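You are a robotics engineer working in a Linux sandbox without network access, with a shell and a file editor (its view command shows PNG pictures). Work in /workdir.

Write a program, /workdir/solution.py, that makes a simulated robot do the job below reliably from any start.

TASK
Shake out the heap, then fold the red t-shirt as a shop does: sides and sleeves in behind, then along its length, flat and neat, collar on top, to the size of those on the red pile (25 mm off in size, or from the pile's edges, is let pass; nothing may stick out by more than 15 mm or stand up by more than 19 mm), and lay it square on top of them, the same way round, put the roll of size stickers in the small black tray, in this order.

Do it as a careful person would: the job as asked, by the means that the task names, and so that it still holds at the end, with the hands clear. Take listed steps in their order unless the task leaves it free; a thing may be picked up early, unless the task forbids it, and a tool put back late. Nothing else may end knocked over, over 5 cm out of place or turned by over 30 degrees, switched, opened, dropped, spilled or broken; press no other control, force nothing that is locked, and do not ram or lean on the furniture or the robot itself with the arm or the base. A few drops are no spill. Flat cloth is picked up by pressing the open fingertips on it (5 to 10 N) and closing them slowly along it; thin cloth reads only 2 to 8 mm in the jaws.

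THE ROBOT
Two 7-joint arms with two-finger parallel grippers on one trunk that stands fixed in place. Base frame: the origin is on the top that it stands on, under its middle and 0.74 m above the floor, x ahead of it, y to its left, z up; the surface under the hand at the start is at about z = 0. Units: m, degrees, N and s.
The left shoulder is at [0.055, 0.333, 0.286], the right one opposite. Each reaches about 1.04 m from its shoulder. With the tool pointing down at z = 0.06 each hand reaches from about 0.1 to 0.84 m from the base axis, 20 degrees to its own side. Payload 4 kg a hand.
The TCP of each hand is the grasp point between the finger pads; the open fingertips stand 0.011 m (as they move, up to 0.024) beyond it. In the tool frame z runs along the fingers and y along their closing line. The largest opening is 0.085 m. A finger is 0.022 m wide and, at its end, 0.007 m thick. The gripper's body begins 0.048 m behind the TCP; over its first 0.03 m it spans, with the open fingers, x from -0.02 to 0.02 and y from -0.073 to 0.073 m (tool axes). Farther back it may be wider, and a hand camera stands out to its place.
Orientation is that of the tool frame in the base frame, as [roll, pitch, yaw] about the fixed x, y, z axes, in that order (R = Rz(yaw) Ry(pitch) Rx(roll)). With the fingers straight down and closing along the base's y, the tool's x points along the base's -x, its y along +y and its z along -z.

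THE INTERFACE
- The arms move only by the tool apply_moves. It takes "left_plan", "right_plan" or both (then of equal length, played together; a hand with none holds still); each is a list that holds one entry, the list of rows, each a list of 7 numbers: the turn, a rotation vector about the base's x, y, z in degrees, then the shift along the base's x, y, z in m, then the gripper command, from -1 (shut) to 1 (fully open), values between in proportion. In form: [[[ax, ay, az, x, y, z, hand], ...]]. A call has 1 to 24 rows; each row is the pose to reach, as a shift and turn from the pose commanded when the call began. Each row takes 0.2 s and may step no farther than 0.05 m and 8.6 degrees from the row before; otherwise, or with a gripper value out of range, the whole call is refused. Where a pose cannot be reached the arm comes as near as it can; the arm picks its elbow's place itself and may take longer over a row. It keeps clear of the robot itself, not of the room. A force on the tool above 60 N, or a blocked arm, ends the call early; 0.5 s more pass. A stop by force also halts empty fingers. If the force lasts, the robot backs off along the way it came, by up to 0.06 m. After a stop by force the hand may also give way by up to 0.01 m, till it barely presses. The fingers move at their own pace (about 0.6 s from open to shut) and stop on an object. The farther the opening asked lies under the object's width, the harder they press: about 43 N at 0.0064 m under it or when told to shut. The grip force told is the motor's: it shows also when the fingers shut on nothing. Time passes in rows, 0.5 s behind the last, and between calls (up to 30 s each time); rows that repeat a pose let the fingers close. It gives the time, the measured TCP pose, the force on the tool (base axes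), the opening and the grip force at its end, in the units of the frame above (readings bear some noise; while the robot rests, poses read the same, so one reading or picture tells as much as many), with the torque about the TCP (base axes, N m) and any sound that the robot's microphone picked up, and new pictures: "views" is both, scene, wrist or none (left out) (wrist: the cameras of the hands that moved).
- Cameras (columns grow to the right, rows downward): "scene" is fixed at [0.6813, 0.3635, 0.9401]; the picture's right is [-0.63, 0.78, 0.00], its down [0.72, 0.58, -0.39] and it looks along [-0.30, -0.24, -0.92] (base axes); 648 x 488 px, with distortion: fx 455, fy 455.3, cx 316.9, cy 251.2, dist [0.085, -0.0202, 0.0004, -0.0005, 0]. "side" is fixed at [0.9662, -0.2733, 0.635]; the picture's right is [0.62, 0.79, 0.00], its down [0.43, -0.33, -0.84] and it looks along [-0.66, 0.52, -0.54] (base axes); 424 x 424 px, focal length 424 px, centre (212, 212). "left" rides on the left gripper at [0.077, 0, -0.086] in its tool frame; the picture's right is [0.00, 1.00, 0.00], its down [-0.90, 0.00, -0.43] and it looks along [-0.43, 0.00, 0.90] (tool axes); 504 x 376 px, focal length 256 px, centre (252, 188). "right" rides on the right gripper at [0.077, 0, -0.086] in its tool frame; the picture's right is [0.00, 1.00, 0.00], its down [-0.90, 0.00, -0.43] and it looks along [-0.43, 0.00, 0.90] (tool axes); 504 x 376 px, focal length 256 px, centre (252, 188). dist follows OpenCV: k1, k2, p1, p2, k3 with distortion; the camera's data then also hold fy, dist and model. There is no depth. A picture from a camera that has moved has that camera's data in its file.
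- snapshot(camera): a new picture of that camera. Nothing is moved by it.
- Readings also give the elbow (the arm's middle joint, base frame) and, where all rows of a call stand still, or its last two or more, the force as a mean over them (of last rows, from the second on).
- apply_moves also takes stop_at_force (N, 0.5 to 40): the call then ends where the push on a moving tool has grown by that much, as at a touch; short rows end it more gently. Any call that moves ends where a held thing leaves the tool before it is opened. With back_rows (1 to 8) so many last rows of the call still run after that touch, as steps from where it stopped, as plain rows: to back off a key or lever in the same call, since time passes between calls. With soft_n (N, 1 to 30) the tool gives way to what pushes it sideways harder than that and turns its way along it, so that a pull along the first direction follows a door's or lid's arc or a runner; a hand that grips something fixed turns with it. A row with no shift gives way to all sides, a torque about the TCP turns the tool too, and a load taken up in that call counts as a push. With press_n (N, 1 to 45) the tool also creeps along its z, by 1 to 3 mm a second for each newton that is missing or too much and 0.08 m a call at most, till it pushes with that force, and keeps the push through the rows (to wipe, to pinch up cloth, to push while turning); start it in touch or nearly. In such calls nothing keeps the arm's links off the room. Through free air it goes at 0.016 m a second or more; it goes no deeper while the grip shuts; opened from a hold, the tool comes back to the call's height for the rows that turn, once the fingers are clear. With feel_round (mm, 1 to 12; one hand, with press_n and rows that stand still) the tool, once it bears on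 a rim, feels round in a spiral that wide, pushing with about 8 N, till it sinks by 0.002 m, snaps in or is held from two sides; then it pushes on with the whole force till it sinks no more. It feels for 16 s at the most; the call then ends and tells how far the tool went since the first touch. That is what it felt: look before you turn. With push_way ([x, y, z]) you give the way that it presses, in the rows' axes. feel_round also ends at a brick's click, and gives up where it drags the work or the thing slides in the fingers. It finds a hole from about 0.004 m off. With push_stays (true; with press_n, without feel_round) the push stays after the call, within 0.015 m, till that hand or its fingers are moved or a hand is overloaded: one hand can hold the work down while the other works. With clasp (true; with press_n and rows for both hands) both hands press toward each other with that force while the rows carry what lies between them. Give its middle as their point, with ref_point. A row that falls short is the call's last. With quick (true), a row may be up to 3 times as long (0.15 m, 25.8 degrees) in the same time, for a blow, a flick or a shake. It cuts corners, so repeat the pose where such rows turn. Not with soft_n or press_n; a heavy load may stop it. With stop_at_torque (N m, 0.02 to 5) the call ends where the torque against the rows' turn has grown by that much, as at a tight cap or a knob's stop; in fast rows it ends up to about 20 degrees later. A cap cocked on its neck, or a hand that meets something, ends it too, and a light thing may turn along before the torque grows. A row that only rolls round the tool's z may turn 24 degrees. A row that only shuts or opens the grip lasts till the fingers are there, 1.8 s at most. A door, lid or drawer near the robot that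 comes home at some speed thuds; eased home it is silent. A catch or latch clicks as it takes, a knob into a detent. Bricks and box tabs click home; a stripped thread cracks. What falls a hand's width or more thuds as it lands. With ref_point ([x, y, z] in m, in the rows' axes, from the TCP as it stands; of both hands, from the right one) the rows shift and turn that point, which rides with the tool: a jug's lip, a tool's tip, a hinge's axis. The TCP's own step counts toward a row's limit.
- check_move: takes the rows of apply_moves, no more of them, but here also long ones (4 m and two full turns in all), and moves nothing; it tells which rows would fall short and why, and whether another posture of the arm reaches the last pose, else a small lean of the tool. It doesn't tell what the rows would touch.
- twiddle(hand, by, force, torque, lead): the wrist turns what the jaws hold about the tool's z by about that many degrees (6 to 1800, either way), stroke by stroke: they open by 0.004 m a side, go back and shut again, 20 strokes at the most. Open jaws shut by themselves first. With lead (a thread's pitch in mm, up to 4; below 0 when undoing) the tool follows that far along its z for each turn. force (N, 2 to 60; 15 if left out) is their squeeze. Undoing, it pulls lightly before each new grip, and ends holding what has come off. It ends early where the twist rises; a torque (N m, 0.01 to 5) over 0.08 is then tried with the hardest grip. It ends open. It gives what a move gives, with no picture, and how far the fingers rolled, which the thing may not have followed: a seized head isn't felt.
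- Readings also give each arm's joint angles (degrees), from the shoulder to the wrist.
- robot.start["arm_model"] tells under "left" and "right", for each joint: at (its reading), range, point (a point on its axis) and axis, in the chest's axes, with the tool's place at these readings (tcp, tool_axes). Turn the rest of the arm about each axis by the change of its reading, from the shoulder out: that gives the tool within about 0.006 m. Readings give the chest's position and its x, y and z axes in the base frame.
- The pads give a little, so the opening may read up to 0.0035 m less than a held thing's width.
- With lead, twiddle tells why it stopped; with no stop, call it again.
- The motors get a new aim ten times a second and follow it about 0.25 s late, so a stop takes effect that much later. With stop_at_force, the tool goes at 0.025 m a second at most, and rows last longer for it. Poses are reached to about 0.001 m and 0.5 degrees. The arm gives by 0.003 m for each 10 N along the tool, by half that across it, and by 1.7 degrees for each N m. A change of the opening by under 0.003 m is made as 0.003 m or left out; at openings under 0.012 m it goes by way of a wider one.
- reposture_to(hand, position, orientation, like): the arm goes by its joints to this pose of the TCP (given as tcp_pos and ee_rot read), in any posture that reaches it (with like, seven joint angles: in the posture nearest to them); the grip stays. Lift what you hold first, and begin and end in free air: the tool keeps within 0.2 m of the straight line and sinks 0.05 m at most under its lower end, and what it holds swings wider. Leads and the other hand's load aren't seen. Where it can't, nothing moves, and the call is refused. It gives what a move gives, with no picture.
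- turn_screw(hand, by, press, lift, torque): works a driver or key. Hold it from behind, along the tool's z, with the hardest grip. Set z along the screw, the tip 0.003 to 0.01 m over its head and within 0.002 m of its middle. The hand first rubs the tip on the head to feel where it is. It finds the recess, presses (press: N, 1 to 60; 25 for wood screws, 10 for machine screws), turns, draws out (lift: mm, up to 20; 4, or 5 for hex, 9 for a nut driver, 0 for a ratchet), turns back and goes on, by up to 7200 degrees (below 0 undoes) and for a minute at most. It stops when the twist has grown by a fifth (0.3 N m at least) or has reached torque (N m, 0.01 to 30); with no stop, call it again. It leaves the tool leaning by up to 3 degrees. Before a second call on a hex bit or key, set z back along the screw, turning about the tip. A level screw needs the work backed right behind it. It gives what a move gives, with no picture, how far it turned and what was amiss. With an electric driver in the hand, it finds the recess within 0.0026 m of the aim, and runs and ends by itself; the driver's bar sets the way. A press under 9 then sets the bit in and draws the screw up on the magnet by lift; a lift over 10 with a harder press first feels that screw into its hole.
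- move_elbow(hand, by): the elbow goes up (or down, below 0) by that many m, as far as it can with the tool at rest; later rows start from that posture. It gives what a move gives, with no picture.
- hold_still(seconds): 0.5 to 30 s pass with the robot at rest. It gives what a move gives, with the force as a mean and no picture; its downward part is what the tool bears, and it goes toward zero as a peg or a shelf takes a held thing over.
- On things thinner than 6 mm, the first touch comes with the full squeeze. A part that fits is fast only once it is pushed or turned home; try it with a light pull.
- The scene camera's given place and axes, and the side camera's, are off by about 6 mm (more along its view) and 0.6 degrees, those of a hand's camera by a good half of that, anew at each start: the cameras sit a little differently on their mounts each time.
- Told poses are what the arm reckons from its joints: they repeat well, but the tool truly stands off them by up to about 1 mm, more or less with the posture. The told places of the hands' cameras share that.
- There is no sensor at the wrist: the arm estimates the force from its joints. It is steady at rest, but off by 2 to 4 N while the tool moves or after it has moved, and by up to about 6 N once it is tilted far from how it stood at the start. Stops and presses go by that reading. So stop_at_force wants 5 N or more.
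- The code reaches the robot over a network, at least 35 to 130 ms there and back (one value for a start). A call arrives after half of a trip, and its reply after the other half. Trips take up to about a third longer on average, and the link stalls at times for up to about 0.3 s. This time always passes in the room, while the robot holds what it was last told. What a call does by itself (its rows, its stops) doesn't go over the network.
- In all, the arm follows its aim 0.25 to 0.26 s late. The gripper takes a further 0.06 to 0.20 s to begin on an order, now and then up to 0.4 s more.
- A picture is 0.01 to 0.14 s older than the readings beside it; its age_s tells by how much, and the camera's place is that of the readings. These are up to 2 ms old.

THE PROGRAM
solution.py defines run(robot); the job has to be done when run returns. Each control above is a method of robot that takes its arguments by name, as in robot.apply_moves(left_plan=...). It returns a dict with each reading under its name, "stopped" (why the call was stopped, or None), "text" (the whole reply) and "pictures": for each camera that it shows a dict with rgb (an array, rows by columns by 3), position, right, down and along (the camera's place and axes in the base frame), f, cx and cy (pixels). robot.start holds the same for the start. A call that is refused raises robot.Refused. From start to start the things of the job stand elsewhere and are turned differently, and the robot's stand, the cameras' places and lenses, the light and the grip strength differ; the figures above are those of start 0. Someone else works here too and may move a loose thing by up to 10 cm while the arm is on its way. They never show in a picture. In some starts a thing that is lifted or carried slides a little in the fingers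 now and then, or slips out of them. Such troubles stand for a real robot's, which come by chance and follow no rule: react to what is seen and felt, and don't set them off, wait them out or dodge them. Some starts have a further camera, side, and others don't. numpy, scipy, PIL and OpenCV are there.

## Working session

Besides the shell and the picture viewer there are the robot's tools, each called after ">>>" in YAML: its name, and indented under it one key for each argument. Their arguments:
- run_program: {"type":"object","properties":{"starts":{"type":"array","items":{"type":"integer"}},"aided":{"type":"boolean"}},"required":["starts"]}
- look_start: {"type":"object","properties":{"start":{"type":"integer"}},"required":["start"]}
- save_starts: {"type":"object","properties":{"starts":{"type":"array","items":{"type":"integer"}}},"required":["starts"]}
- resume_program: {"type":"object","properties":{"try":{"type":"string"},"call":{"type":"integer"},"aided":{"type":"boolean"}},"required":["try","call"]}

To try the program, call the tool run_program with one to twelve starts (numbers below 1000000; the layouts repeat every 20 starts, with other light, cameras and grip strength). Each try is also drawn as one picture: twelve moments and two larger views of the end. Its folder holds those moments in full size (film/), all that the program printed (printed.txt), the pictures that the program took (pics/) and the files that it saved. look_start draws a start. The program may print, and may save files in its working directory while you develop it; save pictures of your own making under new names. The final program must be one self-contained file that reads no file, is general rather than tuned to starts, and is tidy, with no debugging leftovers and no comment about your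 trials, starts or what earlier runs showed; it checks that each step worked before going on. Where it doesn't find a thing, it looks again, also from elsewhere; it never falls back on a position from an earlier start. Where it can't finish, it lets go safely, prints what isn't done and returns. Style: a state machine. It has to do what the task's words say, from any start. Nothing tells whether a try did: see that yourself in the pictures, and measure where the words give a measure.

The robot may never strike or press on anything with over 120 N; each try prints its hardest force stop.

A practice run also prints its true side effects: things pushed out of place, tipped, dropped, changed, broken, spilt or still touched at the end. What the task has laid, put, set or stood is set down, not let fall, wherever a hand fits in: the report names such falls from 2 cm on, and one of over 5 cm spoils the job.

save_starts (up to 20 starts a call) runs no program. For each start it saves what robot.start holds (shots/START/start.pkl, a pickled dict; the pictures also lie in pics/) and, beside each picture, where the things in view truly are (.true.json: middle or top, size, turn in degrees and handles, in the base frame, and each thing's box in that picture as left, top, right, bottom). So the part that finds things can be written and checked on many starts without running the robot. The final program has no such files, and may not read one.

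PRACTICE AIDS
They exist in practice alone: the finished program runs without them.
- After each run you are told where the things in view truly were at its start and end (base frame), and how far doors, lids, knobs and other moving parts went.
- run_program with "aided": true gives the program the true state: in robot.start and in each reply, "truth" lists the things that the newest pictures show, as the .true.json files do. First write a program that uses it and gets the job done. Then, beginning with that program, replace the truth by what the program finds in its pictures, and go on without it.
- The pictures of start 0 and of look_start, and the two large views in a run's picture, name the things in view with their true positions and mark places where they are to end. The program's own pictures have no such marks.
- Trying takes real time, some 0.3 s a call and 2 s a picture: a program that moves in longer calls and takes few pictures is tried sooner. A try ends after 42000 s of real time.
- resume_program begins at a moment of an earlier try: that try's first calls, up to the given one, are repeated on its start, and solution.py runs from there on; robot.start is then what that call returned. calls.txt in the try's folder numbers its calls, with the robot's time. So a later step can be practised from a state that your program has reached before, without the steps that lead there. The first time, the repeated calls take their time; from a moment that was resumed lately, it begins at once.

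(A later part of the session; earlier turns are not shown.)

View /workdir/tmp/a.png

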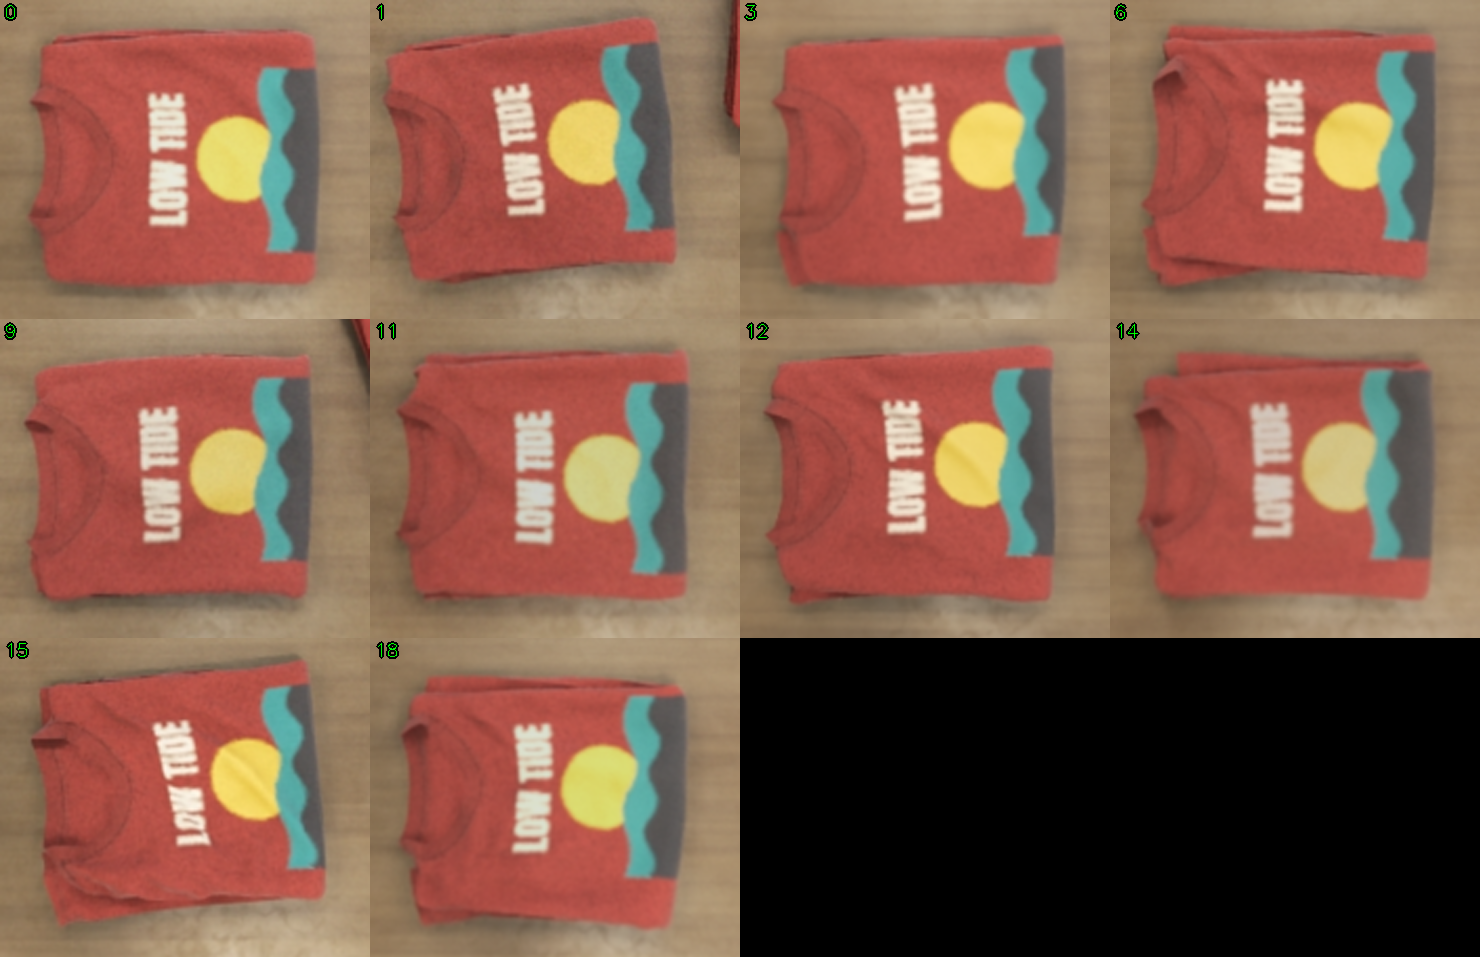

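```bash
cd /workdir && wc -l src/*.py && cat src/10_motion.py
```

```text
  195 src/10_motion.py
  187 src/20_vision.py
   97 src/30_things.py
   84 src/40_cloth.py
  197 src/50_job.py
   88 src/55_small.py
  109 src/60_shake.py
  198 src/70_fold.py
   80 src/80_stack.py
   29 src/90_run.py
   95 src/base.py
   39 src/dbg.py
   13 src/e1.py
   17 src/e2.py
   59 src/e3.py
   35 src/e5.py
 1522 total
import cv2
import numpy as np
from scipy import ndimage
from scipy.spatial import cKDTree
from scipy.spatial.transform import Rotation

HANDS = ('left', 'right')
SIDE = {'left': 1.0, 'right': -1.0}
SHOULDER = {'left': np.array([0.06, 0.33, 0.286]), 'right': np.array([0.06, -0.33, 0.286])}
UPPER_ARM, FOREARM, WRIST_TO_TIP = 0.42, 0.314, 0.334
TIP = 0.024          # the shut fingertips stand this far beyond the TCP
WIDE = 0.085
POINT_DOWN = Rotation.from_euler('xyz', [180, 0, 180], degrees=True)


def unit(v):
    v = np.asarray(v, float)
    return v / (np.linalg.norm(v) + 1e-12)


def heading(v):
    return float(np.degrees(np.arctan2(v[1], v[0])))


def along(degrees):
    return np.array([np.cos(np.radians(degrees)), np.sin(np.radians(degrees))])


def normal(v):
    return np.array([-v[1], v[0]])


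def wrap(angle, centre=0.0, period=360.0):
    return centre + (angle - centre + period / 2) % period - period / 2


def above(p, z):
    return np.array([p[0], p[1], z])


def tool_rotation(yaw, lean):
    """The tool pointing down, turned by yaw, then leaning by the level vector lean (degrees)."""
    tip = Rotation.from_rotvec(np.radians([lean[1], -lean[0], 0.0]))
    return tip * Rotation.from_euler('z', yaw, degrees=True) * POINT_DOWN


def reaches(hand, p, leans):
    """For each lean: can the arm put its fingertips at p, with its elbow up?"""
    angle = np.radians(np.linalg.norm(leans, axis=1)) + 1e-9
    axis = np.c_[np.radians(leans) * (np.sin(angle) / angle)[:, None], -np.cos(angle)]
    wrist = p - WRIST_TO_TIP * axis - SHOULDER[hand]
    span, radius = np.linalg.norm(wrist, axis=1), np.hypot(wrist[:, 0], wrist[:, 1])
    bend = (span ** 2 + FOREARM ** 2 - UPPER_ARM ** 2) / (2 * span * FOREARM)
    slope = np.arctan2(wrist[:, 2], radius) - np.arccos(np.clip(bend, -1, 1))
    forearm = np.c_[wrist[:, :2] * (np.cos(slope) / radius)[:, None], np.sin(slope)]
    straight = (forearm * axis).sum(1) > np.cos(np.radians(108))
    return (span > 0.265) & (span < 0.705) & (radius > 0.10) & straight


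LEAN_STEPS = np.array(sorted(np.arange(-45, 120, 0.5), key=abs))


def least_lean(hand, p, lean=(0.0, 0.0), way=None):
    """The lean nearest to the wanted one, changed along way, with which p is in reach (or None)."""
    outward = unit((p - SHOULDER[hand])[:2])
    way = outward if way is None else way * np.sign(way @ outward + 1e-9)
    leans = np.asarray(lean) + LEAN_STEPS[:, None] * way
    good = reaches(hand, p, leans)
    return leans[good.argmax()] if good.any() else None


def wrist_roll(hand, p, yaw, lean):
    """About where the arm's last joint stands in this pose; it ends at 175 degrees either way."""
    wrist = (p - SHOULDER[hand])[:2] - WRIST_TO_TIP * np.radians(lean)
    return 180 + SIDE[hand] * (heading(wrist) - yaw + 0.3 * (lean @ normal(unit(wrist))))


def to(p=None, yaw=None, gap=None, lean=None, rows=1):
    """A waypoint of the fingertips; what is left out stays, but a new place is met upright if it can be."""
    if lean is None and p is not None:
        lean = (0.0, 0.0)
    return {'p': p, 'yaw': yaw, 'lean': lean, 'gap': gap, 'rows': rows}


class Arms:
    """Moves the fingertips of one or both hands through waypoints."""

    def __init__(self, robot):
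        self.robot = robot
        self.reply = robot.start
        self.gap = {h: self.width(h) if self.width(h) > 0.016 else 0.0 for h in HANDS}

    def width(self, hand):
        return self.reply[hand + '_grip_width']

    def force(self, hand):
        return np.array(self.reply[hand + '_force'])

    def tcp(self, hand):
        turn = Rotation.from_euler('xyz', self.reply[hand + '_ee_rot'], degrees=True)
        return np.array(self.reply[hand + '_tcp_pos']), turn

    def state(self, hand):
        """x, y, z of the fingertips, yaw, lean (two numbers) and opening."""
        p, turn = self.tcp(hand)
        axis = turn.apply([0, 0, 1])
        lean = unit(axis[:2]) * np.degrees(np.arccos(np.clip(-axis[2], -1, 1)))
        yaw = -np.degrees((tool_rotation(0, lean).inv() * turn).as_rotvec()[2])
        return np.r_[p + TIP * axis, wrap(yaw, 160 * SIDE[hand]), lean, self.gap[hand]]

    def tip(self, hand):
        return self.state(hand)[:3]

    def unwind(self, hand, state):
        """Go to a state in the elbow-up posture that all other moves count on."""
        azimuth = -SIDE[hand] * heading(state[:3] - SHOULDER[hand])
        like = [azimuth, 15, 0, 85, 0, 80, wrap(180 - azimuth - SIDE[hand] * state[3])]
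        place, turn = self.pose(hand, state)
        self.reply = self.robot.reposture_to(hand=hand, position=place.tolist(), like=like,
                                             orientation=turn.as_euler('xyz', degrees=True).tolist())

    def keep_elbow_up(self, hand):
        """Bring back an elbow that has swung aside, if the hand is open and in free air."""
        if abs(self.reply[hand + '_joint angles'][2]) > 40 and self.gap[hand] > 0.06 and self.tip(hand)[2] > 0.28:
            log('unwinding', hand, self.reply[hand + '_joint angles'])
            try:
                self.unwind(hand, self.state(hand))
            except self.robot.Refused:
                pass

    @staticmethod
    def pose(hand, state):
        lean = least_lean(hand, state[:3], state[4:6])
        turn = tool_rotation(state[3], state[4:6] if lean is None else lean)
        return state[:3] - TIP * turn.apply([0, 0, 1]), turn

    def leg(self, begin, end, step, turn, least):
        """Evenly spaced rows from one state of the hands to the next."""
        share = np.linspace(0, 1, 17)
        cost = np.full(len(share) - 1, 1e-6)
        for h in begin:
            poses = [self.pose(h, begin[h] + u * (end[h] - begin[h])) for u in share]
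            cost = np.maximum(cost, [max(np.linalg.norm(b[0] - a[0]) / step, np.degrees((b[1] * a[1].inv()).magnitude()) / turn)
                                     for a, b in zip(poses, poses[1:])])
        total = np.r_[0, np.cumsum(cost)]
        count = max(least, int(np.ceil(total[-1])))
        shares = np.interp(np.arange(1, count + 1) / count, total / total[-1], share)
        return [{h: begin[h] + u * (end[h] - begin[h]) for h in begin} for u in shares]

    def move(self, ways, speed=0.24, views=None, **options):
        """Run the waypoints of each hand in step. False if the move was stopped or fell short."""
        ways = {h: w if isinstance(w, list) else [w] for h, w in ways.items()}
        quick = speed > 0.25
        now = {h: self.state(h) for h in ways}
        rows = []
        for i in range(max(len(w) for w in ways.values())):
            goal, least = {h: s.copy() for h, s in now.items()}, 1
            for h, way in ways.items():
                point = way[i] if i < len(way) else to()
                least = max(least, point['rows'])
                for key, part in (('p', slice(0, 3)), ('yaw', 3), ('lean', slice(4, 6)), ('gap', 6)):
                    if point[key] is not None:
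                        goal[h][part] = point[key]
            rows += self.leg(now, goal, 0.2 * speed, 17.0 if quick else 7.6, least)
            now = goal
        if quick:
            options['quick'] = True
        while rows:
            rows = self.play(rows, 3 if quick else 1, views, options)
            if self.reply['stopped']:
                return False
        return 'press_n' in options or all(np.linalg.norm(self.tip(h) - now[h][:3]) < 0.015 for h in ways)

    def play(self, rows, scale, views, options):
        """Send as many rows as one call takes; gives back the rest."""
        origin = {h: self.tcp(h) for h in rows[0]}
        last, plans, rest = dict(origin), {h: [] for h in origin}, list(rows)
        for _ in range(24):
            poses = {h: self.pose(h, rest[0][h]) for h in origin}
            turns = {h: (poses[h][1] * last[h][1].inv()).as_rotvec() for h in origin}
            excess = max(max(np.linalg.norm(poses[h][0] - last[h][0]) / 0.0498, np.degrees(np.linalg.norm(turns[h])) / 8.5)
                         for h in origin) / scale
            share = 1 / np.ceil(max(excess, 1))
            for h, (p, turn) in origin.items():
                last[h] = (last[h][0] + share * (poses[h][0] - last[h][0]), Rotation.from_rotvec(share * turns[h]) * last[h][1])
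                self.gap[h] = rest[0][h][6]
                grip = np.clip(2 * self.gap[h] / WIDE - 1, -1, 1)
                plans[h].append(np.r_[np.degrees((last[h][1] * turn.inv()).as_rotvec()), last[h][0] - p, grip].tolist())
            if share == 1:
                rest.pop(0)
            if not rest:
                options = dict(options, views=views) if views else options
                break
        self.reply = self.robot.apply_moves(**{h + '_plan': [plan] for h, plan in plans.items()}, **options)
        return rest
```

```bash
cd /workdir && cat src/50_job.py src/55_small.py
```

```text
# ---------------------------------------------------------------- the job

FAST = 0.5
SHOULDER_GRIP = 0.05   # how far down from the collar's peaks a shoulder is held
APART = {'left': np.array([-10.0, 0.0]), 'right': np.array([14.0, 0.0])}   # leans that keep the wrists apart
ARCH = ((-0.7, 0.35), (0.0, 0.7), (0.65, 0.45), (1.0, 0.0))   # a flap's way over its fold line, in flap lengths


class Trouble(Exception):
    """A step did not work; carries the state to go on with."""

    def __init__(self, what, state):
        super().__init__(what)
        self.state = state


def peer(hand, spot, height, yaw):
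    """The waypoint that aims a hand's camera at a spot, from as nearly above it as the arm reaches."""
    outward = unit(np.asarray(spot)[:2] - SHOULDER[hand][:2])
    for back in np.arange(0.0, 0.5, 0.01):
        lean = -12 * along(yaw) + np.degrees(np.arctan2(back, height)) * outward
        p = above(np.asarray(spot)[:2] - back * outward, height) + tool_rotation(yaw, lean).apply([-0.077, 0, 0.086 + TIP])
        if reaches(hand, p, lean[None])[0]:
            return to(p, yaw, WIDE, lean)
    return to(above(spot, height - 0.12), yaw, WIDE)


def stance(hand, p, closing, usual=None, wanted=(0.0, 0.0), tilt=0.0):
    """Yaw and lean at p that close the fingers as nearly along this heading as the reach allows.

    Both fingertips are level, unless the tool is to tilt that way.
    """
    usual = 160 * SIDE[hand] if usual is None else usual
    options = []
    for twist in range(-90, 91, 5):
        yaw = wrap(closing - 90, usual, 180) + twist
        for less in np.arange(0, tilt + 1, 3):
            tilted = (tilt - less) * along(closing + twist)
            lean = least_lean(hand, p, tilted + along(yaw) * (along(yaw) @ wanted), along(yaw))
            if lean is not None and 45 <= yaw * SIDE[hand] <= 285 and abs(wrist_roll(hand, p, yaw, lean)) < 166:
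                aside = lean - tilted
                cost = abs(twist) + 2 * less + 0.7 * np.linalg.norm(aside - wanted) + 3 * max(0, np.linalg.norm(aside) - 28)
                options.append((cost, yaw, lean))
    if not options:
        raise Trouble('a place is out of reach', 'gather')
    return min(options, key=lambda option: option[0])[1:]


class Job:
    """The state machine: each state is a method that gives the name of the next."""

    def __init__(self, robot):
        self.robot, self.arms = robot, Arms(robot)
        self.pile = self.basket = self.table_edge = self.tray_home = None
        self.move = self.arms.move

    # ---- looking

    def views(self, hands, hide_pile=True):
        """The newest pictures of these hands, blind to the other arm and to the pile."""
        views = []
        for hand in hands:
            view = View(self.arms.reply['pictures'][hand], self.arms.width(hand))
            other = HANDS[hand == 'left']
            p, turn = self.arms.tcp(other)
            wrist = p + turn.apply([0, 0, -0.31])
            view.hide(p + turn.apply([[0, 0, 0], [0, 0.04, -0.07], [0, -0.04, -0.07], [0.07, 0, -0.1]]), 0.045)
            view.hide([p + turn.apply([0, 0, -0.1]), wrist], 0.06)
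            view.hide(np.linspace(wrist, self.arms.reply[other + '_elbow'], 5), 0.06)
            views.append(self.without_pile(view) if hide_pile else view)
        return views

    def without_pile(self, view):
        view.hide([above(c, z) for c in self.pile.corners(0.008) for z in (0, PILE_TOP)])
        return view

    def look(self, hide_pile=True, **ways):
        """Move hands to where they see well, and take their pictures."""
        ways = {h: (w if isinstance(w, list) else [w]) + [to()] for h, w in ways.items()}
        self.move(ways, FAST, views='wrist')
        if any(h not in (self.arms.reply.get('pictures') or {}) for h in ways):
            self.move({h: to() for h in ways}, views='wrist')
        views = self.views(list(ways), hide_pile)
        for hand in ways:
            self.arms.keep_elbow_up(hand)
        return views

    def bench(self):
        """The part of the table where the shirt may lie."""
        return (GRID_X > 0.125) & (GRID_X < self.table_edge - 0.004) & (GRID_Y < self.basket[1] + 0.01)

    def pile_side(self):
        return self.pile.corners()[:, 1].max()

    # ---- handling cloth

    def holds(self, hand):
        return 0.0012 < self.arms.width(hand) < 0.03

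    def pinch(self, grips, gap, z=0.003, anchors=None, force=7):
        """Press the open fingertips on the cloth and shut them along it. grips: hand -> (place, yaw, lean).

        With an anchor way, the finger on that side stays where it is and the other comes to it.
        """
        short = 0.013 * (gap / WIDE) ** 2
        self.move({h: to(above(p, z + 0.045), yaw, gap, lean) for h, (p, yaw, lean) in grips.items()}, FAST)
        tips = {h: above(p, z + 0.004) + short * tool_rotation(yaw, lean).apply([0, 0, 1]) for h, (p, yaw, lean) in grips.items()}
        self.move({h: to(tips[h], lean=grips[h][2]) for h in grips}, 0.15)
        ways = {}
        for hand, (_, yaw, lean) in grips.items():
            closing, state = tool_rotation(yaw, lean).apply([0, 1, 0])[:2], self.arms.state(hand)
            drift = (unit(closing) @ anchors[hand]) * gap / 2 if anchors else 0.0
            shut = state[:3] + above(drift * closing, 0) - short * above(np.radians(lean), 0)
            ways[hand] = [to(rows=3), to(shut, gap=0.0, lean=state[4:6], rows=5), to()]
        self.move(ways, press_n=force)
        show(self.arms, 'pinched')

    def take_edges(self, edges, inward, depth, tilt, least, usual=None, leans=None):
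        """Scoop up all layers at these points of an edge, and try again where the jaws hold less than least.

        The tool tilts so that the outer finger runs on the table and pushes the edge up against the inner one.
        """
        empty = list(edges)
        for deeper, steeper in ((0.0, 0), (0.008, 5), (0.016, 2)):
            gap = depth + deeper + 0.016
            z = max(0.006, gap / 2 * np.sin(np.radians(tilt + steeper)) + 0.001)
            places = {h: edges[h] + (depth + deeper - gap / 2) * inward[h] for h in empty}
            grips = {h: (p, *stance(h, above(p, z), heading(inward[h]), (usual or {}).get(h), (leans or {}).get(h, (0.0, 0.0)),
                                    tilt + steeper)) for h, p in places.items()}
            log('edge grips', *[(h, np.round(p, 3).tolist(), round(y), np.round(l).tolist()) for h, (p, y, l) in grips.items()], gap)
            self.move({h: to(above(p, np.clip(self.arms.tip(h)[2], 0.07, 0.14)), yaw, gap, lean - inward[h] * (lean @ inward[h]))
                       for h, (p, yaw, lean) in grips.items()}, FAST)
            self.pinch(grips, gap, z, inward)
            empty = [h for h in empty if self.arms.width(h) < least]
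            if not empty:
                return
            self.let_go({h: -inward[h] for h in empty}, depth + deeper)
        raise Trouble('the edge of the cloth cannot be pinched', 'gather')

    def check_hold(self, hands, state):
        if not all(self.holds(h) for h in hands):
            raise Trouble('the cloth is not in the fingers', state)

    def let_go(self, hands, gap=0.025, rise=0.07, wipe=0.0):
        """Open the fingers a little and lift them off.

        Given a way for each hand, only the finger on that side moves; then both wipe on that way over the pinched fold.
        """
        ways = {}
        for hand in hands:
            state = self.arms.state(hand)
            way = above(hands[hand], 0) if isinstance(hands, dict) else np.zeros(3)
            steps = [(gap / 2, 0.0), (gap / 2, 0.0)] + [(gap / 2 + wipe, 0.0)] * (wipe > 0)
            steps += [(0.65 * gap + wipe, 0.02), (0.65 * gap + wipe, rise)]
            ways[hand] = [to(state[:3] + on * way + [0, 0, up], gap=gap, lean=state[4:6], rows=2) for on, up in steps]
        self.move(ways)

    def pat(self, places, floor=0.0):
        """Press the cloth flat where it was pinched."""
        self.move({h: [to(above(p, floor + 0.05), gap=0.016), to(above(p, floor + 0.012), rows=2)] for h, p in places.items()})
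        self.move({h: to(rows=4) for h in places}, press_n=5)
        show(self.arms, 'patting')
        self.move({h: to(above(p, floor + 0.06), rows=2) for h, p in places.items()})
        show(self.arms, 'patted')

    # ---- the table and the things on it

    def survey(self):
        for hand in ('right', 'left'):
            self.arms.unwind(hand, np.array([0.42, 0.3 * SIDE[hand], 0.40, 180 * SIDE[hand], 0, 0]))
        return 'find_things'

    def find_things(self):
        for x, y in ((0.5, 0.32), (0.42, 0.24), (0.58, 0.44)):
            left, right = self.look(left=peer('left', [x, y], 0.62, 180), right=peer('right', [x, y - 0.64], 0.62, -180), hide_pile=False)
            tray, pile = find_tray(left), find_print(right.plan(PILE_TOP))
            if tray is None or pile is None:
                continue
            left, right = self.look(left=peer('left', tray.middle + [0.02, 0.08], 0.56, 270),
                                    right=peer('right', pile[0] - 0.075 * pile[1], 0.585, -270), hide_pile=False)
            tray, self.pile, self.table_edge = find_tray(left), find_pile(right), find_table_edge(left)
            self.basket = None if tray is None else find_basket(left, tray)
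            if all(thing is not None for thing in (tray, self.pile, self.basket, self.table_edge)):
                log('found', tray.middle, self.pile.middle, heading(self.pile.way), self.pile.length, self.pile.width, self.basket, self.table_edge)
                return 'clear_roll'
        raise Trouble('the pile, the tray or the basket is not found', 'give_up')

    def seek(self, finder, near):
        """Find a small thing with the left camera: from over where it was, then from round about."""
        for shift, height in (((0, 0), 0.33), ((-0.05, -0.08), 0.5), ((0, 0.12), 0.5), ((-0.1, -0.3), 0.55)):
            view, = self.look(left=peer('left', np.asarray(near) + shift - [0.03, 0], height, 180))
            found = finder(view)
            if found is not None:
                return found
        return None

    def approach(self, finder, near, state):
        """Find a small thing and look at it from close by until two looks agree."""
        last = None
        for _ in range(4):
            found = self.seek(finder, near)
            if found is None:
                break
            last, near = near, getattr(found, 'middle', found)
            if np.linalg.norm(near - last) < 0.04:
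                return found
        raise Trouble('the roll or the tray is not found', state)

    def carry_roll(self, near, goal, floor, height, state):
        """Take the roll by its sides and set it down at goal, on a floor of this height."""
        roll = self.approach(find_roll, near, state)
        far = max((roll, goal), key=lambda p: np.linalg.norm(p - SHOULDER['left'][:2]))
        yaw, lean = stance('left', above(far, 0.003), heading(far - SHOULDER['left'][:2]) + 90, 180)
        slant = 0.012 * np.radians(lean)

        def at(p, z, **more):
            return to(above(p + slant, z), lean=lean, **more)

        view, = self.look(left=at(roll, 0.08, yaw=yaw, gap=WIDE))
        again = find_roll(view)
        if again is None or np.linalg.norm(again - roll) > 0.015:
            raise Trouble('the roll has moved', state)
        self.move({'left': [at(again, 0.003), to(gap=ROLL_SIZE - 0.004, rows=4), to(rows=2)]}, 0.15)
        show(self.arms, 'roll')
        held = self.arms.width('left') > ROLL_SIZE - 0.0035 or self.arms.reply['left_gripper_force'] > 5
        log('roll grip', self.arms.reply['left_gripper_force'])
        if held:
            held = self.move({'left': [at(again, height), at(goal, height), at(goal, floor + 0.012)]}, 0.2)
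            self.move({'left': at(self.arms.tip('left')[:2] - slant, floor + 0.0025, rows=2)}, 0.1)
        self.let_go(['left'], gap=ROLL_SIZE + 0.014, rise=0.08)
        if not held:
            raise Trouble('the roll was not carried', state)

    def carry_tray(self, near, goal, turn, state):
        """Take the tray by its right wall and set it down at goal, passing in front of the basket."""
        tray = self.approach(find_tray, near, state)
        self.tray_home = self.tray_home or tray
        wall = along(wrap(heading(tray.way), -75, 90))
        turn = 0.0 if turn is None else wrap(turn - heading(tray.way), 0, 90)
        reach = TRAY_SIZE / 2 - 0.002
        begin, end = tray.middle + reach * wall, goal + reach * along(heading(wall) + turn)
        yaw = heading(wall) + 270
        lean = max((least_lean('left', above(p, 0.01), way=normal(wall)) for p in (begin, end)),
                   key=lambda v: 0 if v is None else np.linalg.norm(v))
        lean = np.zeros(2) if lean is None else lean
        view, = self.look(left=to(above(begin, 0.11), yaw, 0.034, lean))
        again = find_tray(view)
        if again is not None and np.linalg.norm(again.middle - tray.middle) > 0.012:
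            raise Trouble('the tray has moved', state)
        log('tray again', again and again.middle - tray.middle)
        self.move({'left': [to(above(begin, 0.011), lean=lean), to(gap=0.0, rows=3), to(rows=2)]}, 0.15)
        show(self.arms, 'tray')
        held = self.holds('left')
        if held:
            corner = np.array([max(begin[0], end[0]), min(begin[1], end[1])])
            held = self.move({'left': [to(above(begin, 0.018), lean=lean), to(above(corner, 0.018), lean=lean),
                                       to(above(end, 0.018), yaw + turn, lean=lean), to(above(end, 0.011), lean=lean, rows=2)]}, 0.2)
        self.let_go(['left'])
        if not held:
            raise Trouble('the tray was not carried', state)

    def roll_berth(self):
        return np.array([self.table_edge - 0.05, self.basket[1] + 0.04])

    def tray_berth(self):
        return np.array([self.table_edge - 0.172, self.basket[1] + 0.095])

    def clear_roll(self):
        self.carry_roll([self.table_edge - 0.12, self.basket[1] - 0.17], self.roll_berth(), 0.0, 0.012, 'clear_roll')
        return 'clear_tray'

    def clear_tray(self):
        self.carry_tray(self.basket - [0.0, 0.15], self.tray_berth(), None, 'clear_tray')
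        return 'gather'

    def return_tray(self):
        self.carry_tray(self.tray_berth(), self.tray_home.middle, heading(self.tray_home.way), 'return_tray')
        return 'stow_roll'

    def stow_roll(self):
        tray = self.approach(find_tray, self.tray_home.middle, 'stow_roll')
        self.carry_roll(self.roll_berth(), tray.middle, 0.004, TRAY_TOP + 0.014, 'stow_roll')
        return 'done'
```

```bash
cd /workdir && cat src/55_small.py src/60_shake.py src/40_cloth.py
```

```text
    def approach(self, finder, near, state):
        """Find a small thing and look at it from close by until two looks agree."""
        last = None
        for _ in range(4):
            found = self.seek(finder, near)
            if found is None:
                break
            last, near = near, getattr(found, 'middle', found)
            if np.linalg.norm(near - last) < 0.04:
                return found
        raise Trouble('the roll or the tray is not found', state)

    def carry_roll(self, near, goal, floor, height, state):
        """Take the roll by its sides and set it down at goal, on a floor of this height."""
        roll = self.approach(find_roll, near, state)
        far = max((roll, goal), key=lambda p: np.linalg.norm(p - SHOULDER['left'][:2]))
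        yaw, lean = stance('left', above(far, 0.003), heading(far - SHOULDER['left'][:2]) + 90, 180)
        slant = 0.012 * np.radians(lean)

        def at(p, z, **more):
            return to(above(p + slant, z), lean=lean, **more)

        view, = self.look(left=at(roll, 0.08, yaw=yaw, gap=WIDE))
        again = find_roll(view)
        if again is None or np.linalg.norm(again - roll) > 0.015:
            raise Trouble('the roll has moved', state)
        self.move({'left': [at(again, 0.003), to(gap=ROLL_SIZE - 0.004, rows=4), to(rows=2)]}, 0.15)
        show(self.arms, 'roll')
        held = self.arms.width('left') > ROLL_SIZE - 0.0035 or self.arms.reply['left_gripper_force'] > 5
        log('roll grip', self.arms.reply['left_gripper_force'])
        if held:
            held = self.move({'left': [at(again, height), at(goal, height), at(goal, floor + 0.012)]}, 0.2)
            self.move({'left': at(self.arms.tip('left')[:2] - slant, floor + 0.0025, rows=2)}, 0.1)
        self.let_go(['left'], gap=ROLL_SIZE + 0.014, rise=0.08)
        if not held:
            raise Trouble('the roll was not carried', state)

    def carry_tray(self, near, goal, turn, state):
        """Take the tray by its right wall and set it down at goal, passing in front of the basket."""
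        tray = self.approach(find_tray, near, state)
        self.tray_home = self.tray_home or tray
        wall = along(wrap(heading(tray.way), -75, 90))
        turn = 0.0 if turn is None else wrap(turn - heading(tray.way), 0, 90)
        reach = TRAY_SIZE / 2 - 0.002
        begin, end = tray.middle + reach * wall, goal + reach * along(heading(wall) + turn)
        yaw = heading(wall) + 270
        lean = max((least_lean('left', above(p, 0.01), way=normal(wall)) for p in (begin, end)),
                   key=lambda v: 0 if v is None else np.linalg.norm(v))
        lean = np.zeros(2) if lean is None else lean
        view, = self.look(left=to(above(begin, 0.11), yaw, 0.034, lean))
        again = find_tray(view)
        if again is not None and np.linalg.norm(again.middle - tray.middle) > 0.012:
            raise Trouble('the tray has moved', state)
        log('tray again', again and again.middle - tray.middle)
        self.move({'left': [to(above(begin, 0.011), lean=lean), to(gap=0.0, rows=3), to(rows=2)]}, 0.15)
        show(self.arms, 'tray')
        held = self.holds('left')
        if held:
            corner = np.array([max(begin[0], end[0]), min(begin[1], end[1])])
            held = self.move({'left': [to(above(begin, 0.018), lean=lean), to(above(corner, 0.018), lean=lean),
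                                       to(above(end, 0.018), yaw + turn, lean=lean), to(above(end, 0.011), lean=lean, rows=2)]}, 0.2)
        self.let_go(['left'])
        if not held:
            raise Trouble('the tray was not carried', state)

    def roll_berth(self):
        return np.array([self.table_edge - 0.05, self.basket[1] + 0.04])

    def tray_berth(self):
        return np.array([self.table_edge - 0.172, self.basket[1] + 0.095])

    def clear_roll(self):
        self.carry_roll([self.table_edge - 0.12, self.basket[1] - 0.17], self.roll_berth(), 0.0, 0.012, 'clear_roll')
        return 'clear_tray'

    def clear_tray(self):
        self.carry_tray(self.basket - [0.0, 0.15], self.tray_berth(), None, 'clear_tray')
        return 'gather'

    def return_tray(self):
        self.carry_tray(self.tray_berth(), self.tray_home.middle, heading(self.tray_home.way), 'return_tray')
        return 'stow_roll'

    def stow_roll(self):
        tray = self.approach(find_tray, self.tray_home.middle, 'stow_roll')
        self.carry_roll(self.roll_berth(), tray.middle, 0.004, TRAY_TOP + 0.014, 'stow_roll')
        return 'done'

    # ---- from the heap to a spread shirt

    def middle_y(self):
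        return (self.pile_side() + self.basket[1]) / 2

    def overview(self, centre, spread=0.26, skew=0.0, z=0.40):
        """Both cameras look in toward a place from either side of it."""
        return self.look(**{h: to([centre[0] + SIDE[h] * skew, centre[1] + SIDE[h] * spread, z], 270 * SIDE[h], WIDE) for h in HANDS})

    def stand_aside(self):
        return to([0.36, self.basket[1] + 0.05, 0.38], 230, WIDE)

    def take_tip(self, hand, tip, outward, gap, usual=None):
        """Look at a corner of the cloth from close by, then pinch it."""
        yaw, lean = stance(hand, above(tip, 0.005), heading(outward) + 90, usual)
        view, = self.look(**{hand: to(above(tip, 0.13), yaw, WIDE, lean)})
        cloth = Cloth([view], self.bench(), 0.006)
        again = cloth.tip(outward, tip, 0.06)
        if again is None or np.linalg.norm(again - tip) > 0.045:
            raise Trouble('the cloth has moved', 'gather')
        log('tip', tip, again, cloth.inward(again), yaw, lean)
        self.pinch({hand: (again + 0.018 * cloth.inward(again), yaw, lean)}, gap, z=0.008)

    def gather(self):
        """Take the bit that stands out most from the heap."""
        cloth = Cloth(self.overview([self.table_edge - 0.3, self.middle_y() - 0.1]), self.bench(), 0.02)
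        if area(cloth.mask) < 0.01:
            raise Trouble('the shirt is not found', 'gather')
        middle = GRID[cloth.mask].mean(0)
        views = self.overview(middle, 0.19, 0.12, 0.35) + self.overview(middle, 0.19, -0.12, 0.35)
        cloth = Cloth(views, self.bench(), 0.008)
        tip, middle = cloth.lobes()[0], GRID[cloth.mask].mean(0)
        log('lobes', [round(float(np.linalg.norm(t - middle)), 3) for t in cloth.lobes()[:3]])
        self.move({'left': self.stand_aside(), 'right': to(above(tip, 0.3), -180)}, FAST)
        self.take_tip('right', tip, unit(tip - middle), 0.05)
        return 'shake'

    def shake(self):
        """Let the shirt hang from that bit, shake it, and draw it off so that its lowest corner trails."""
        top = np.array([0.47, min(self.middle_y() + 0.08, 0.3), 0.88])
        self.move({'right': [to(above(self.arms.tip('right'), 0.25)), to(top, -140)]}, 0.4)
        self.check_hold(['right'], 'gather')
        self.move({'right': [to(top - [0, 0, 0.08]), to(top)] * 3 + [to(rows=2)]}, 0.7)
        show(self.arms, 'shaken')
        end = np.array([0.40, top[1] - 0.60, 0.33])
        self.move({'right': [to(top - [0, 0.02, 0.14]), to(end, -100)]}, 0.3)
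        self.check_hold(['right'], 'gather')
        outward = unit((top - end)[:2])
        view, = self.look(left=peer('left', top[:2] - 0.02 * outward, 0.5, 180))
        show(self.arms, 'trailing')
        tip = Cloth([view], self.bench(), 0.006).tip(outward)
        if tip is None:
            raise Trouble('no corner trails on the table', 'gather')
        self.take_tip('left', tip, outward, 0.05, 110)
        return 'spread'

    def hold_out(self, x, z, right_y, span, slope=0.0):
        """Waypoints for both hands, holding an edge of the shirt across the table."""
        return {'left': to([x, right_y + span, z + slope], 110), 'right': to([x, right_y, z], -110)}

    def carry(self, stations, speed, **options):
        return self.move({h: [station[h] for station in stations] for h in HANDS}, speed, **options)

    def spread(self):
        """Stretch the shirt between the two corners, shake it out and draw it onto the table."""
        x, y, span = self.table_edge - 0.02, self.pile_side() - 0.12, 0.745
        self.carry([self.hold_out(0.5, 0.35, y + 0.08, span - 0.16), self.hold_out(x - 0.1, 0.6, y + 0.04, span - 0.08)], 0.4)
        self.check_hold(HANDS, 'gather')
        self.carry([self.hold_out(x - 0.1, 0.6, y, span)], 0.1, stop_at_force=7)
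        show(self.arms, 'stretched')
        y, span = self.arms.tip('right')[1], self.arms.tip('left')[1] - self.arms.tip('right')[1]
        flap = [self.hold_out(x - 0.06, 0.52, y, span), self.hold_out(x - 0.1, 0.62, y, span)]
        self.carry(flap * 2 + [self.hold_out(x + 0.05, 0.56, y, span)], 0.6)
        self.check_hold(HANDS, 'gather')
        near = max(0.24, self.table_edge - 0.52)
        self.carry([self.hold_out(x + 0.05, 0.42, y, span), self.hold_out(near, 0.15, y, span),
                    {'left': to([near, y + span, 0.04]), 'right': to([near, y + 0.01, 0.06])}], 0.3)
        show(self.arms, 'laid')
        self.check_hold(HANDS, 'gather')
        drawn = np.array([0.15, 0.055, 0.0])   # the shirt comes to lie this much nearer than its held corners
        self.guess = frame_through([CUFF_TOP, (HEM[0], -HEM[1])], [self.arms.tip(h) - drawn for h in ('right', 'left')])
        self.let_go(['right'], gap=0.04)
        return 'take_shoulder'

    def take_shoulder(self):
        """Find the collar, and pinch the shoulder where the first side is to be folded."""
        view, = self.look(right=[to(above(self.arms.tip('right'), 0.3), -150), peer('right', self.guess.at(0.12, -0.16), 0.5, -180)])
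        show(self.arms, 'diagonal')
        cloth = Cloth([view], self.bench())
        shape = np.vstack([trace(NECK[:3], 1), trace(NECK + [SEAM, CUFF_TOP, CUFF_LOW, ARMPIT, (0.4, HEM[1])], -1)])
        frame, miss = cloth.fit(shape, self.guess, 0.12, 20)
        log('diagonal fit', frame.middle, heading(frame.way), miss)
        if miss > 0.0085:
            raise Trouble('the shirt does not lie spread out', 'gather')
        collar = np.vstack([trace(NECK[:2], 1), trace(NECK + [SEAM, CUFF_TOP], -1)])
        place = frame.at(SHOULDER_GRIP, -self.half_width() - 0.018)
        yaw, lean = stance('right', above(place, 0.003), heading(frame.way) + 90, -150)
        view, = self.look(right=to(above(place, 0.16), yaw, WIDE, lean))
        frame, miss = Cloth([view], self.bench()).fit(collar, frame, 0.02, 6)
        log('shoulder', place, frame.at(SHOULDER_GRIP, -self.half_width() - 0.018), miss, yaw, lean)
        if miss > 0.009:
            raise Trouble('the shirt has moved', 'take_shoulder')
        self.pinch({'right': (frame.at(SHOULDER_GRIP, -self.half_width() - 0.018), yaw, lean)}, 0.035)
        self.shoulder_yaw = yaw - heading(frame.way) + 90
        return 'turn_over'

    def half_width(self):
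        return self.pile.width / 2 + 0.002


# The flat shirt, as (down from the collar's peaks, across from the middle).
NECK = [(0.025, 0.0), (0.019, 0.042), (0.0, 0.076), (0.013, 0.094)]
SEAM, CUFF_TOP, CUFF_LOW, ARMPIT, HEM = (0.056, 0.218), (0.155, 0.384), (0.278, 0.31), (0.263, 0.257), (0.672, 0.252)


def trace(corners, side=1, step=0.01):
    """Evenly spaced points along a line through corners, on one side of the shirt."""
    corners = np.array(corners) * [1, side]
    way = np.r_[0, np.cumsum(np.linalg.norm(np.diff(corners, axis=0), axis=1))]
    at = np.arange(0, way[-1], step)
    return np.c_[np.interp(at, way, corners[:, 0]), np.interp(at, way, corners[:, 1])]


def frame_through(marks, places):
    """The shirt's frame that puts two of its points on two places, as well as can be."""
    marks, places = np.array(marks), np.array(places)[:, :2]
    way = along(heading(places[1] - places[0]) - heading(marks[1] - marks[0]))
    return Box(places.mean(0) - marks.mean(0) @ np.array([way, normal(way)]), way, 0, 0)


class Cloth:
    """The loose shirt as some views show it within a region of the table."""

    def __init__(self, views, region, z=0.003):
        plans = [view.plan(z) for view in views]
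        for plan in plans:
            plan.seen &= region
        self.plan = Plan.merge(plans)
        self.seen = self.plan.seen
        parts = blobs(self.plan.cloth(), 0.003)
        self.mask = parts[0] if parts else np.zeros_like(self.seen)
        for plan in plans:
            self.mask &= ~plan.seen | morph(plan.cloth(), cv2.MORPH_DILATE, 0.005)
        self.sure = morph(self.seen, cv2.MORPH_ERODE, 0.0075)
        rim = outline(self.mask)
        self.rim = rim[sample(self.sure, rim) > 0.5]
        marks = np.ones(self.mask.shape, np.uint8)
        marks[tuple(np.round(cells(self.rim)).astype(int).T)] = 0
        self.to_rim = cv2.distanceTransform(marks, cv2.DIST_L2, 5) * CELL

    def fit(self, shape, guess, shift, turn):
        """Lay an outline on the cloth's rim, near a guess. Gives the frame and the mean miss."""
        costs = np.where(self.sure, np.minimum(self.to_rim, 0.025), 0.01).astype(np.float32)
        pivot = shape.mean(0)
        centre, angle = guess.at(*pivot), heading(guess.way)
        for count in (10, 3, 3):
            steps = np.linspace(-1, 1, 2 * count + 1)
            shifts = np.stack(np.meshgrid(steps, steps), -1).reshape(-1, 2) * shift + centre
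            angles = angle + turn * np.linspace(-1, 1, min(2 * count + 1, 13))
            misses = np.array([sample(costs, shifts[:, None] + (shape - pivot) @ np.array([along(a), along(a + 90)])).mean(1)
                               for a in angles])
            i, j = np.unravel_index(misses.argmin(), misses.shape)
            centre, angle, shift, turn = shifts[j], angles[i], 1.2 * shift / count, turn / 4
        frame = Box(centre - pivot @ np.array([along(angle), along(angle + 90)]), along(angle), 0, 0)
        return frame, float(misses.min())

    def tip(self, way, near=None, reach=1.0):
        """The point of the rim farthest along way (within reach of near); None if there is no rim."""
        rim = self.rim if near is None else self.rim[np.linalg.norm(self.rim - near, axis=1) < reach]
        if len(rim) == 0:
            return None
        lead = rim @ unit(way)
        best = rim[lead.argmax()]
        return rim[(lead > lead.max() - 0.003) & (np.linalg.norm(rim - best, axis=1) < 0.02)].mean(0)

    def inward(self, point, radius=0.04):
        """The way from a point of the rim into the cloth."""
        close = self.mask & (np.linalg.norm(GRID - point, axis=-1) < radius)
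        return unit(GRID[close].mean(0) - point) if close.any() else np.zeros(2)

    def lobes(self):
        """The bits that stand out from a heap, those that stand out most first."""
        middle = GRID[self.mask].mean(0)
        reach = np.linalg.norm(self.rim - middle, axis=1)
        tips = []
        for i in np.argsort(-reach):
            if all(np.linalg.norm(self.rim[i] - tip) > 0.07 for tip in tips):
                tips.append(self.rim[i])
        return tips

    def shows_print(self):
        return area(self.plan.teal & self.mask) > 0.001
```

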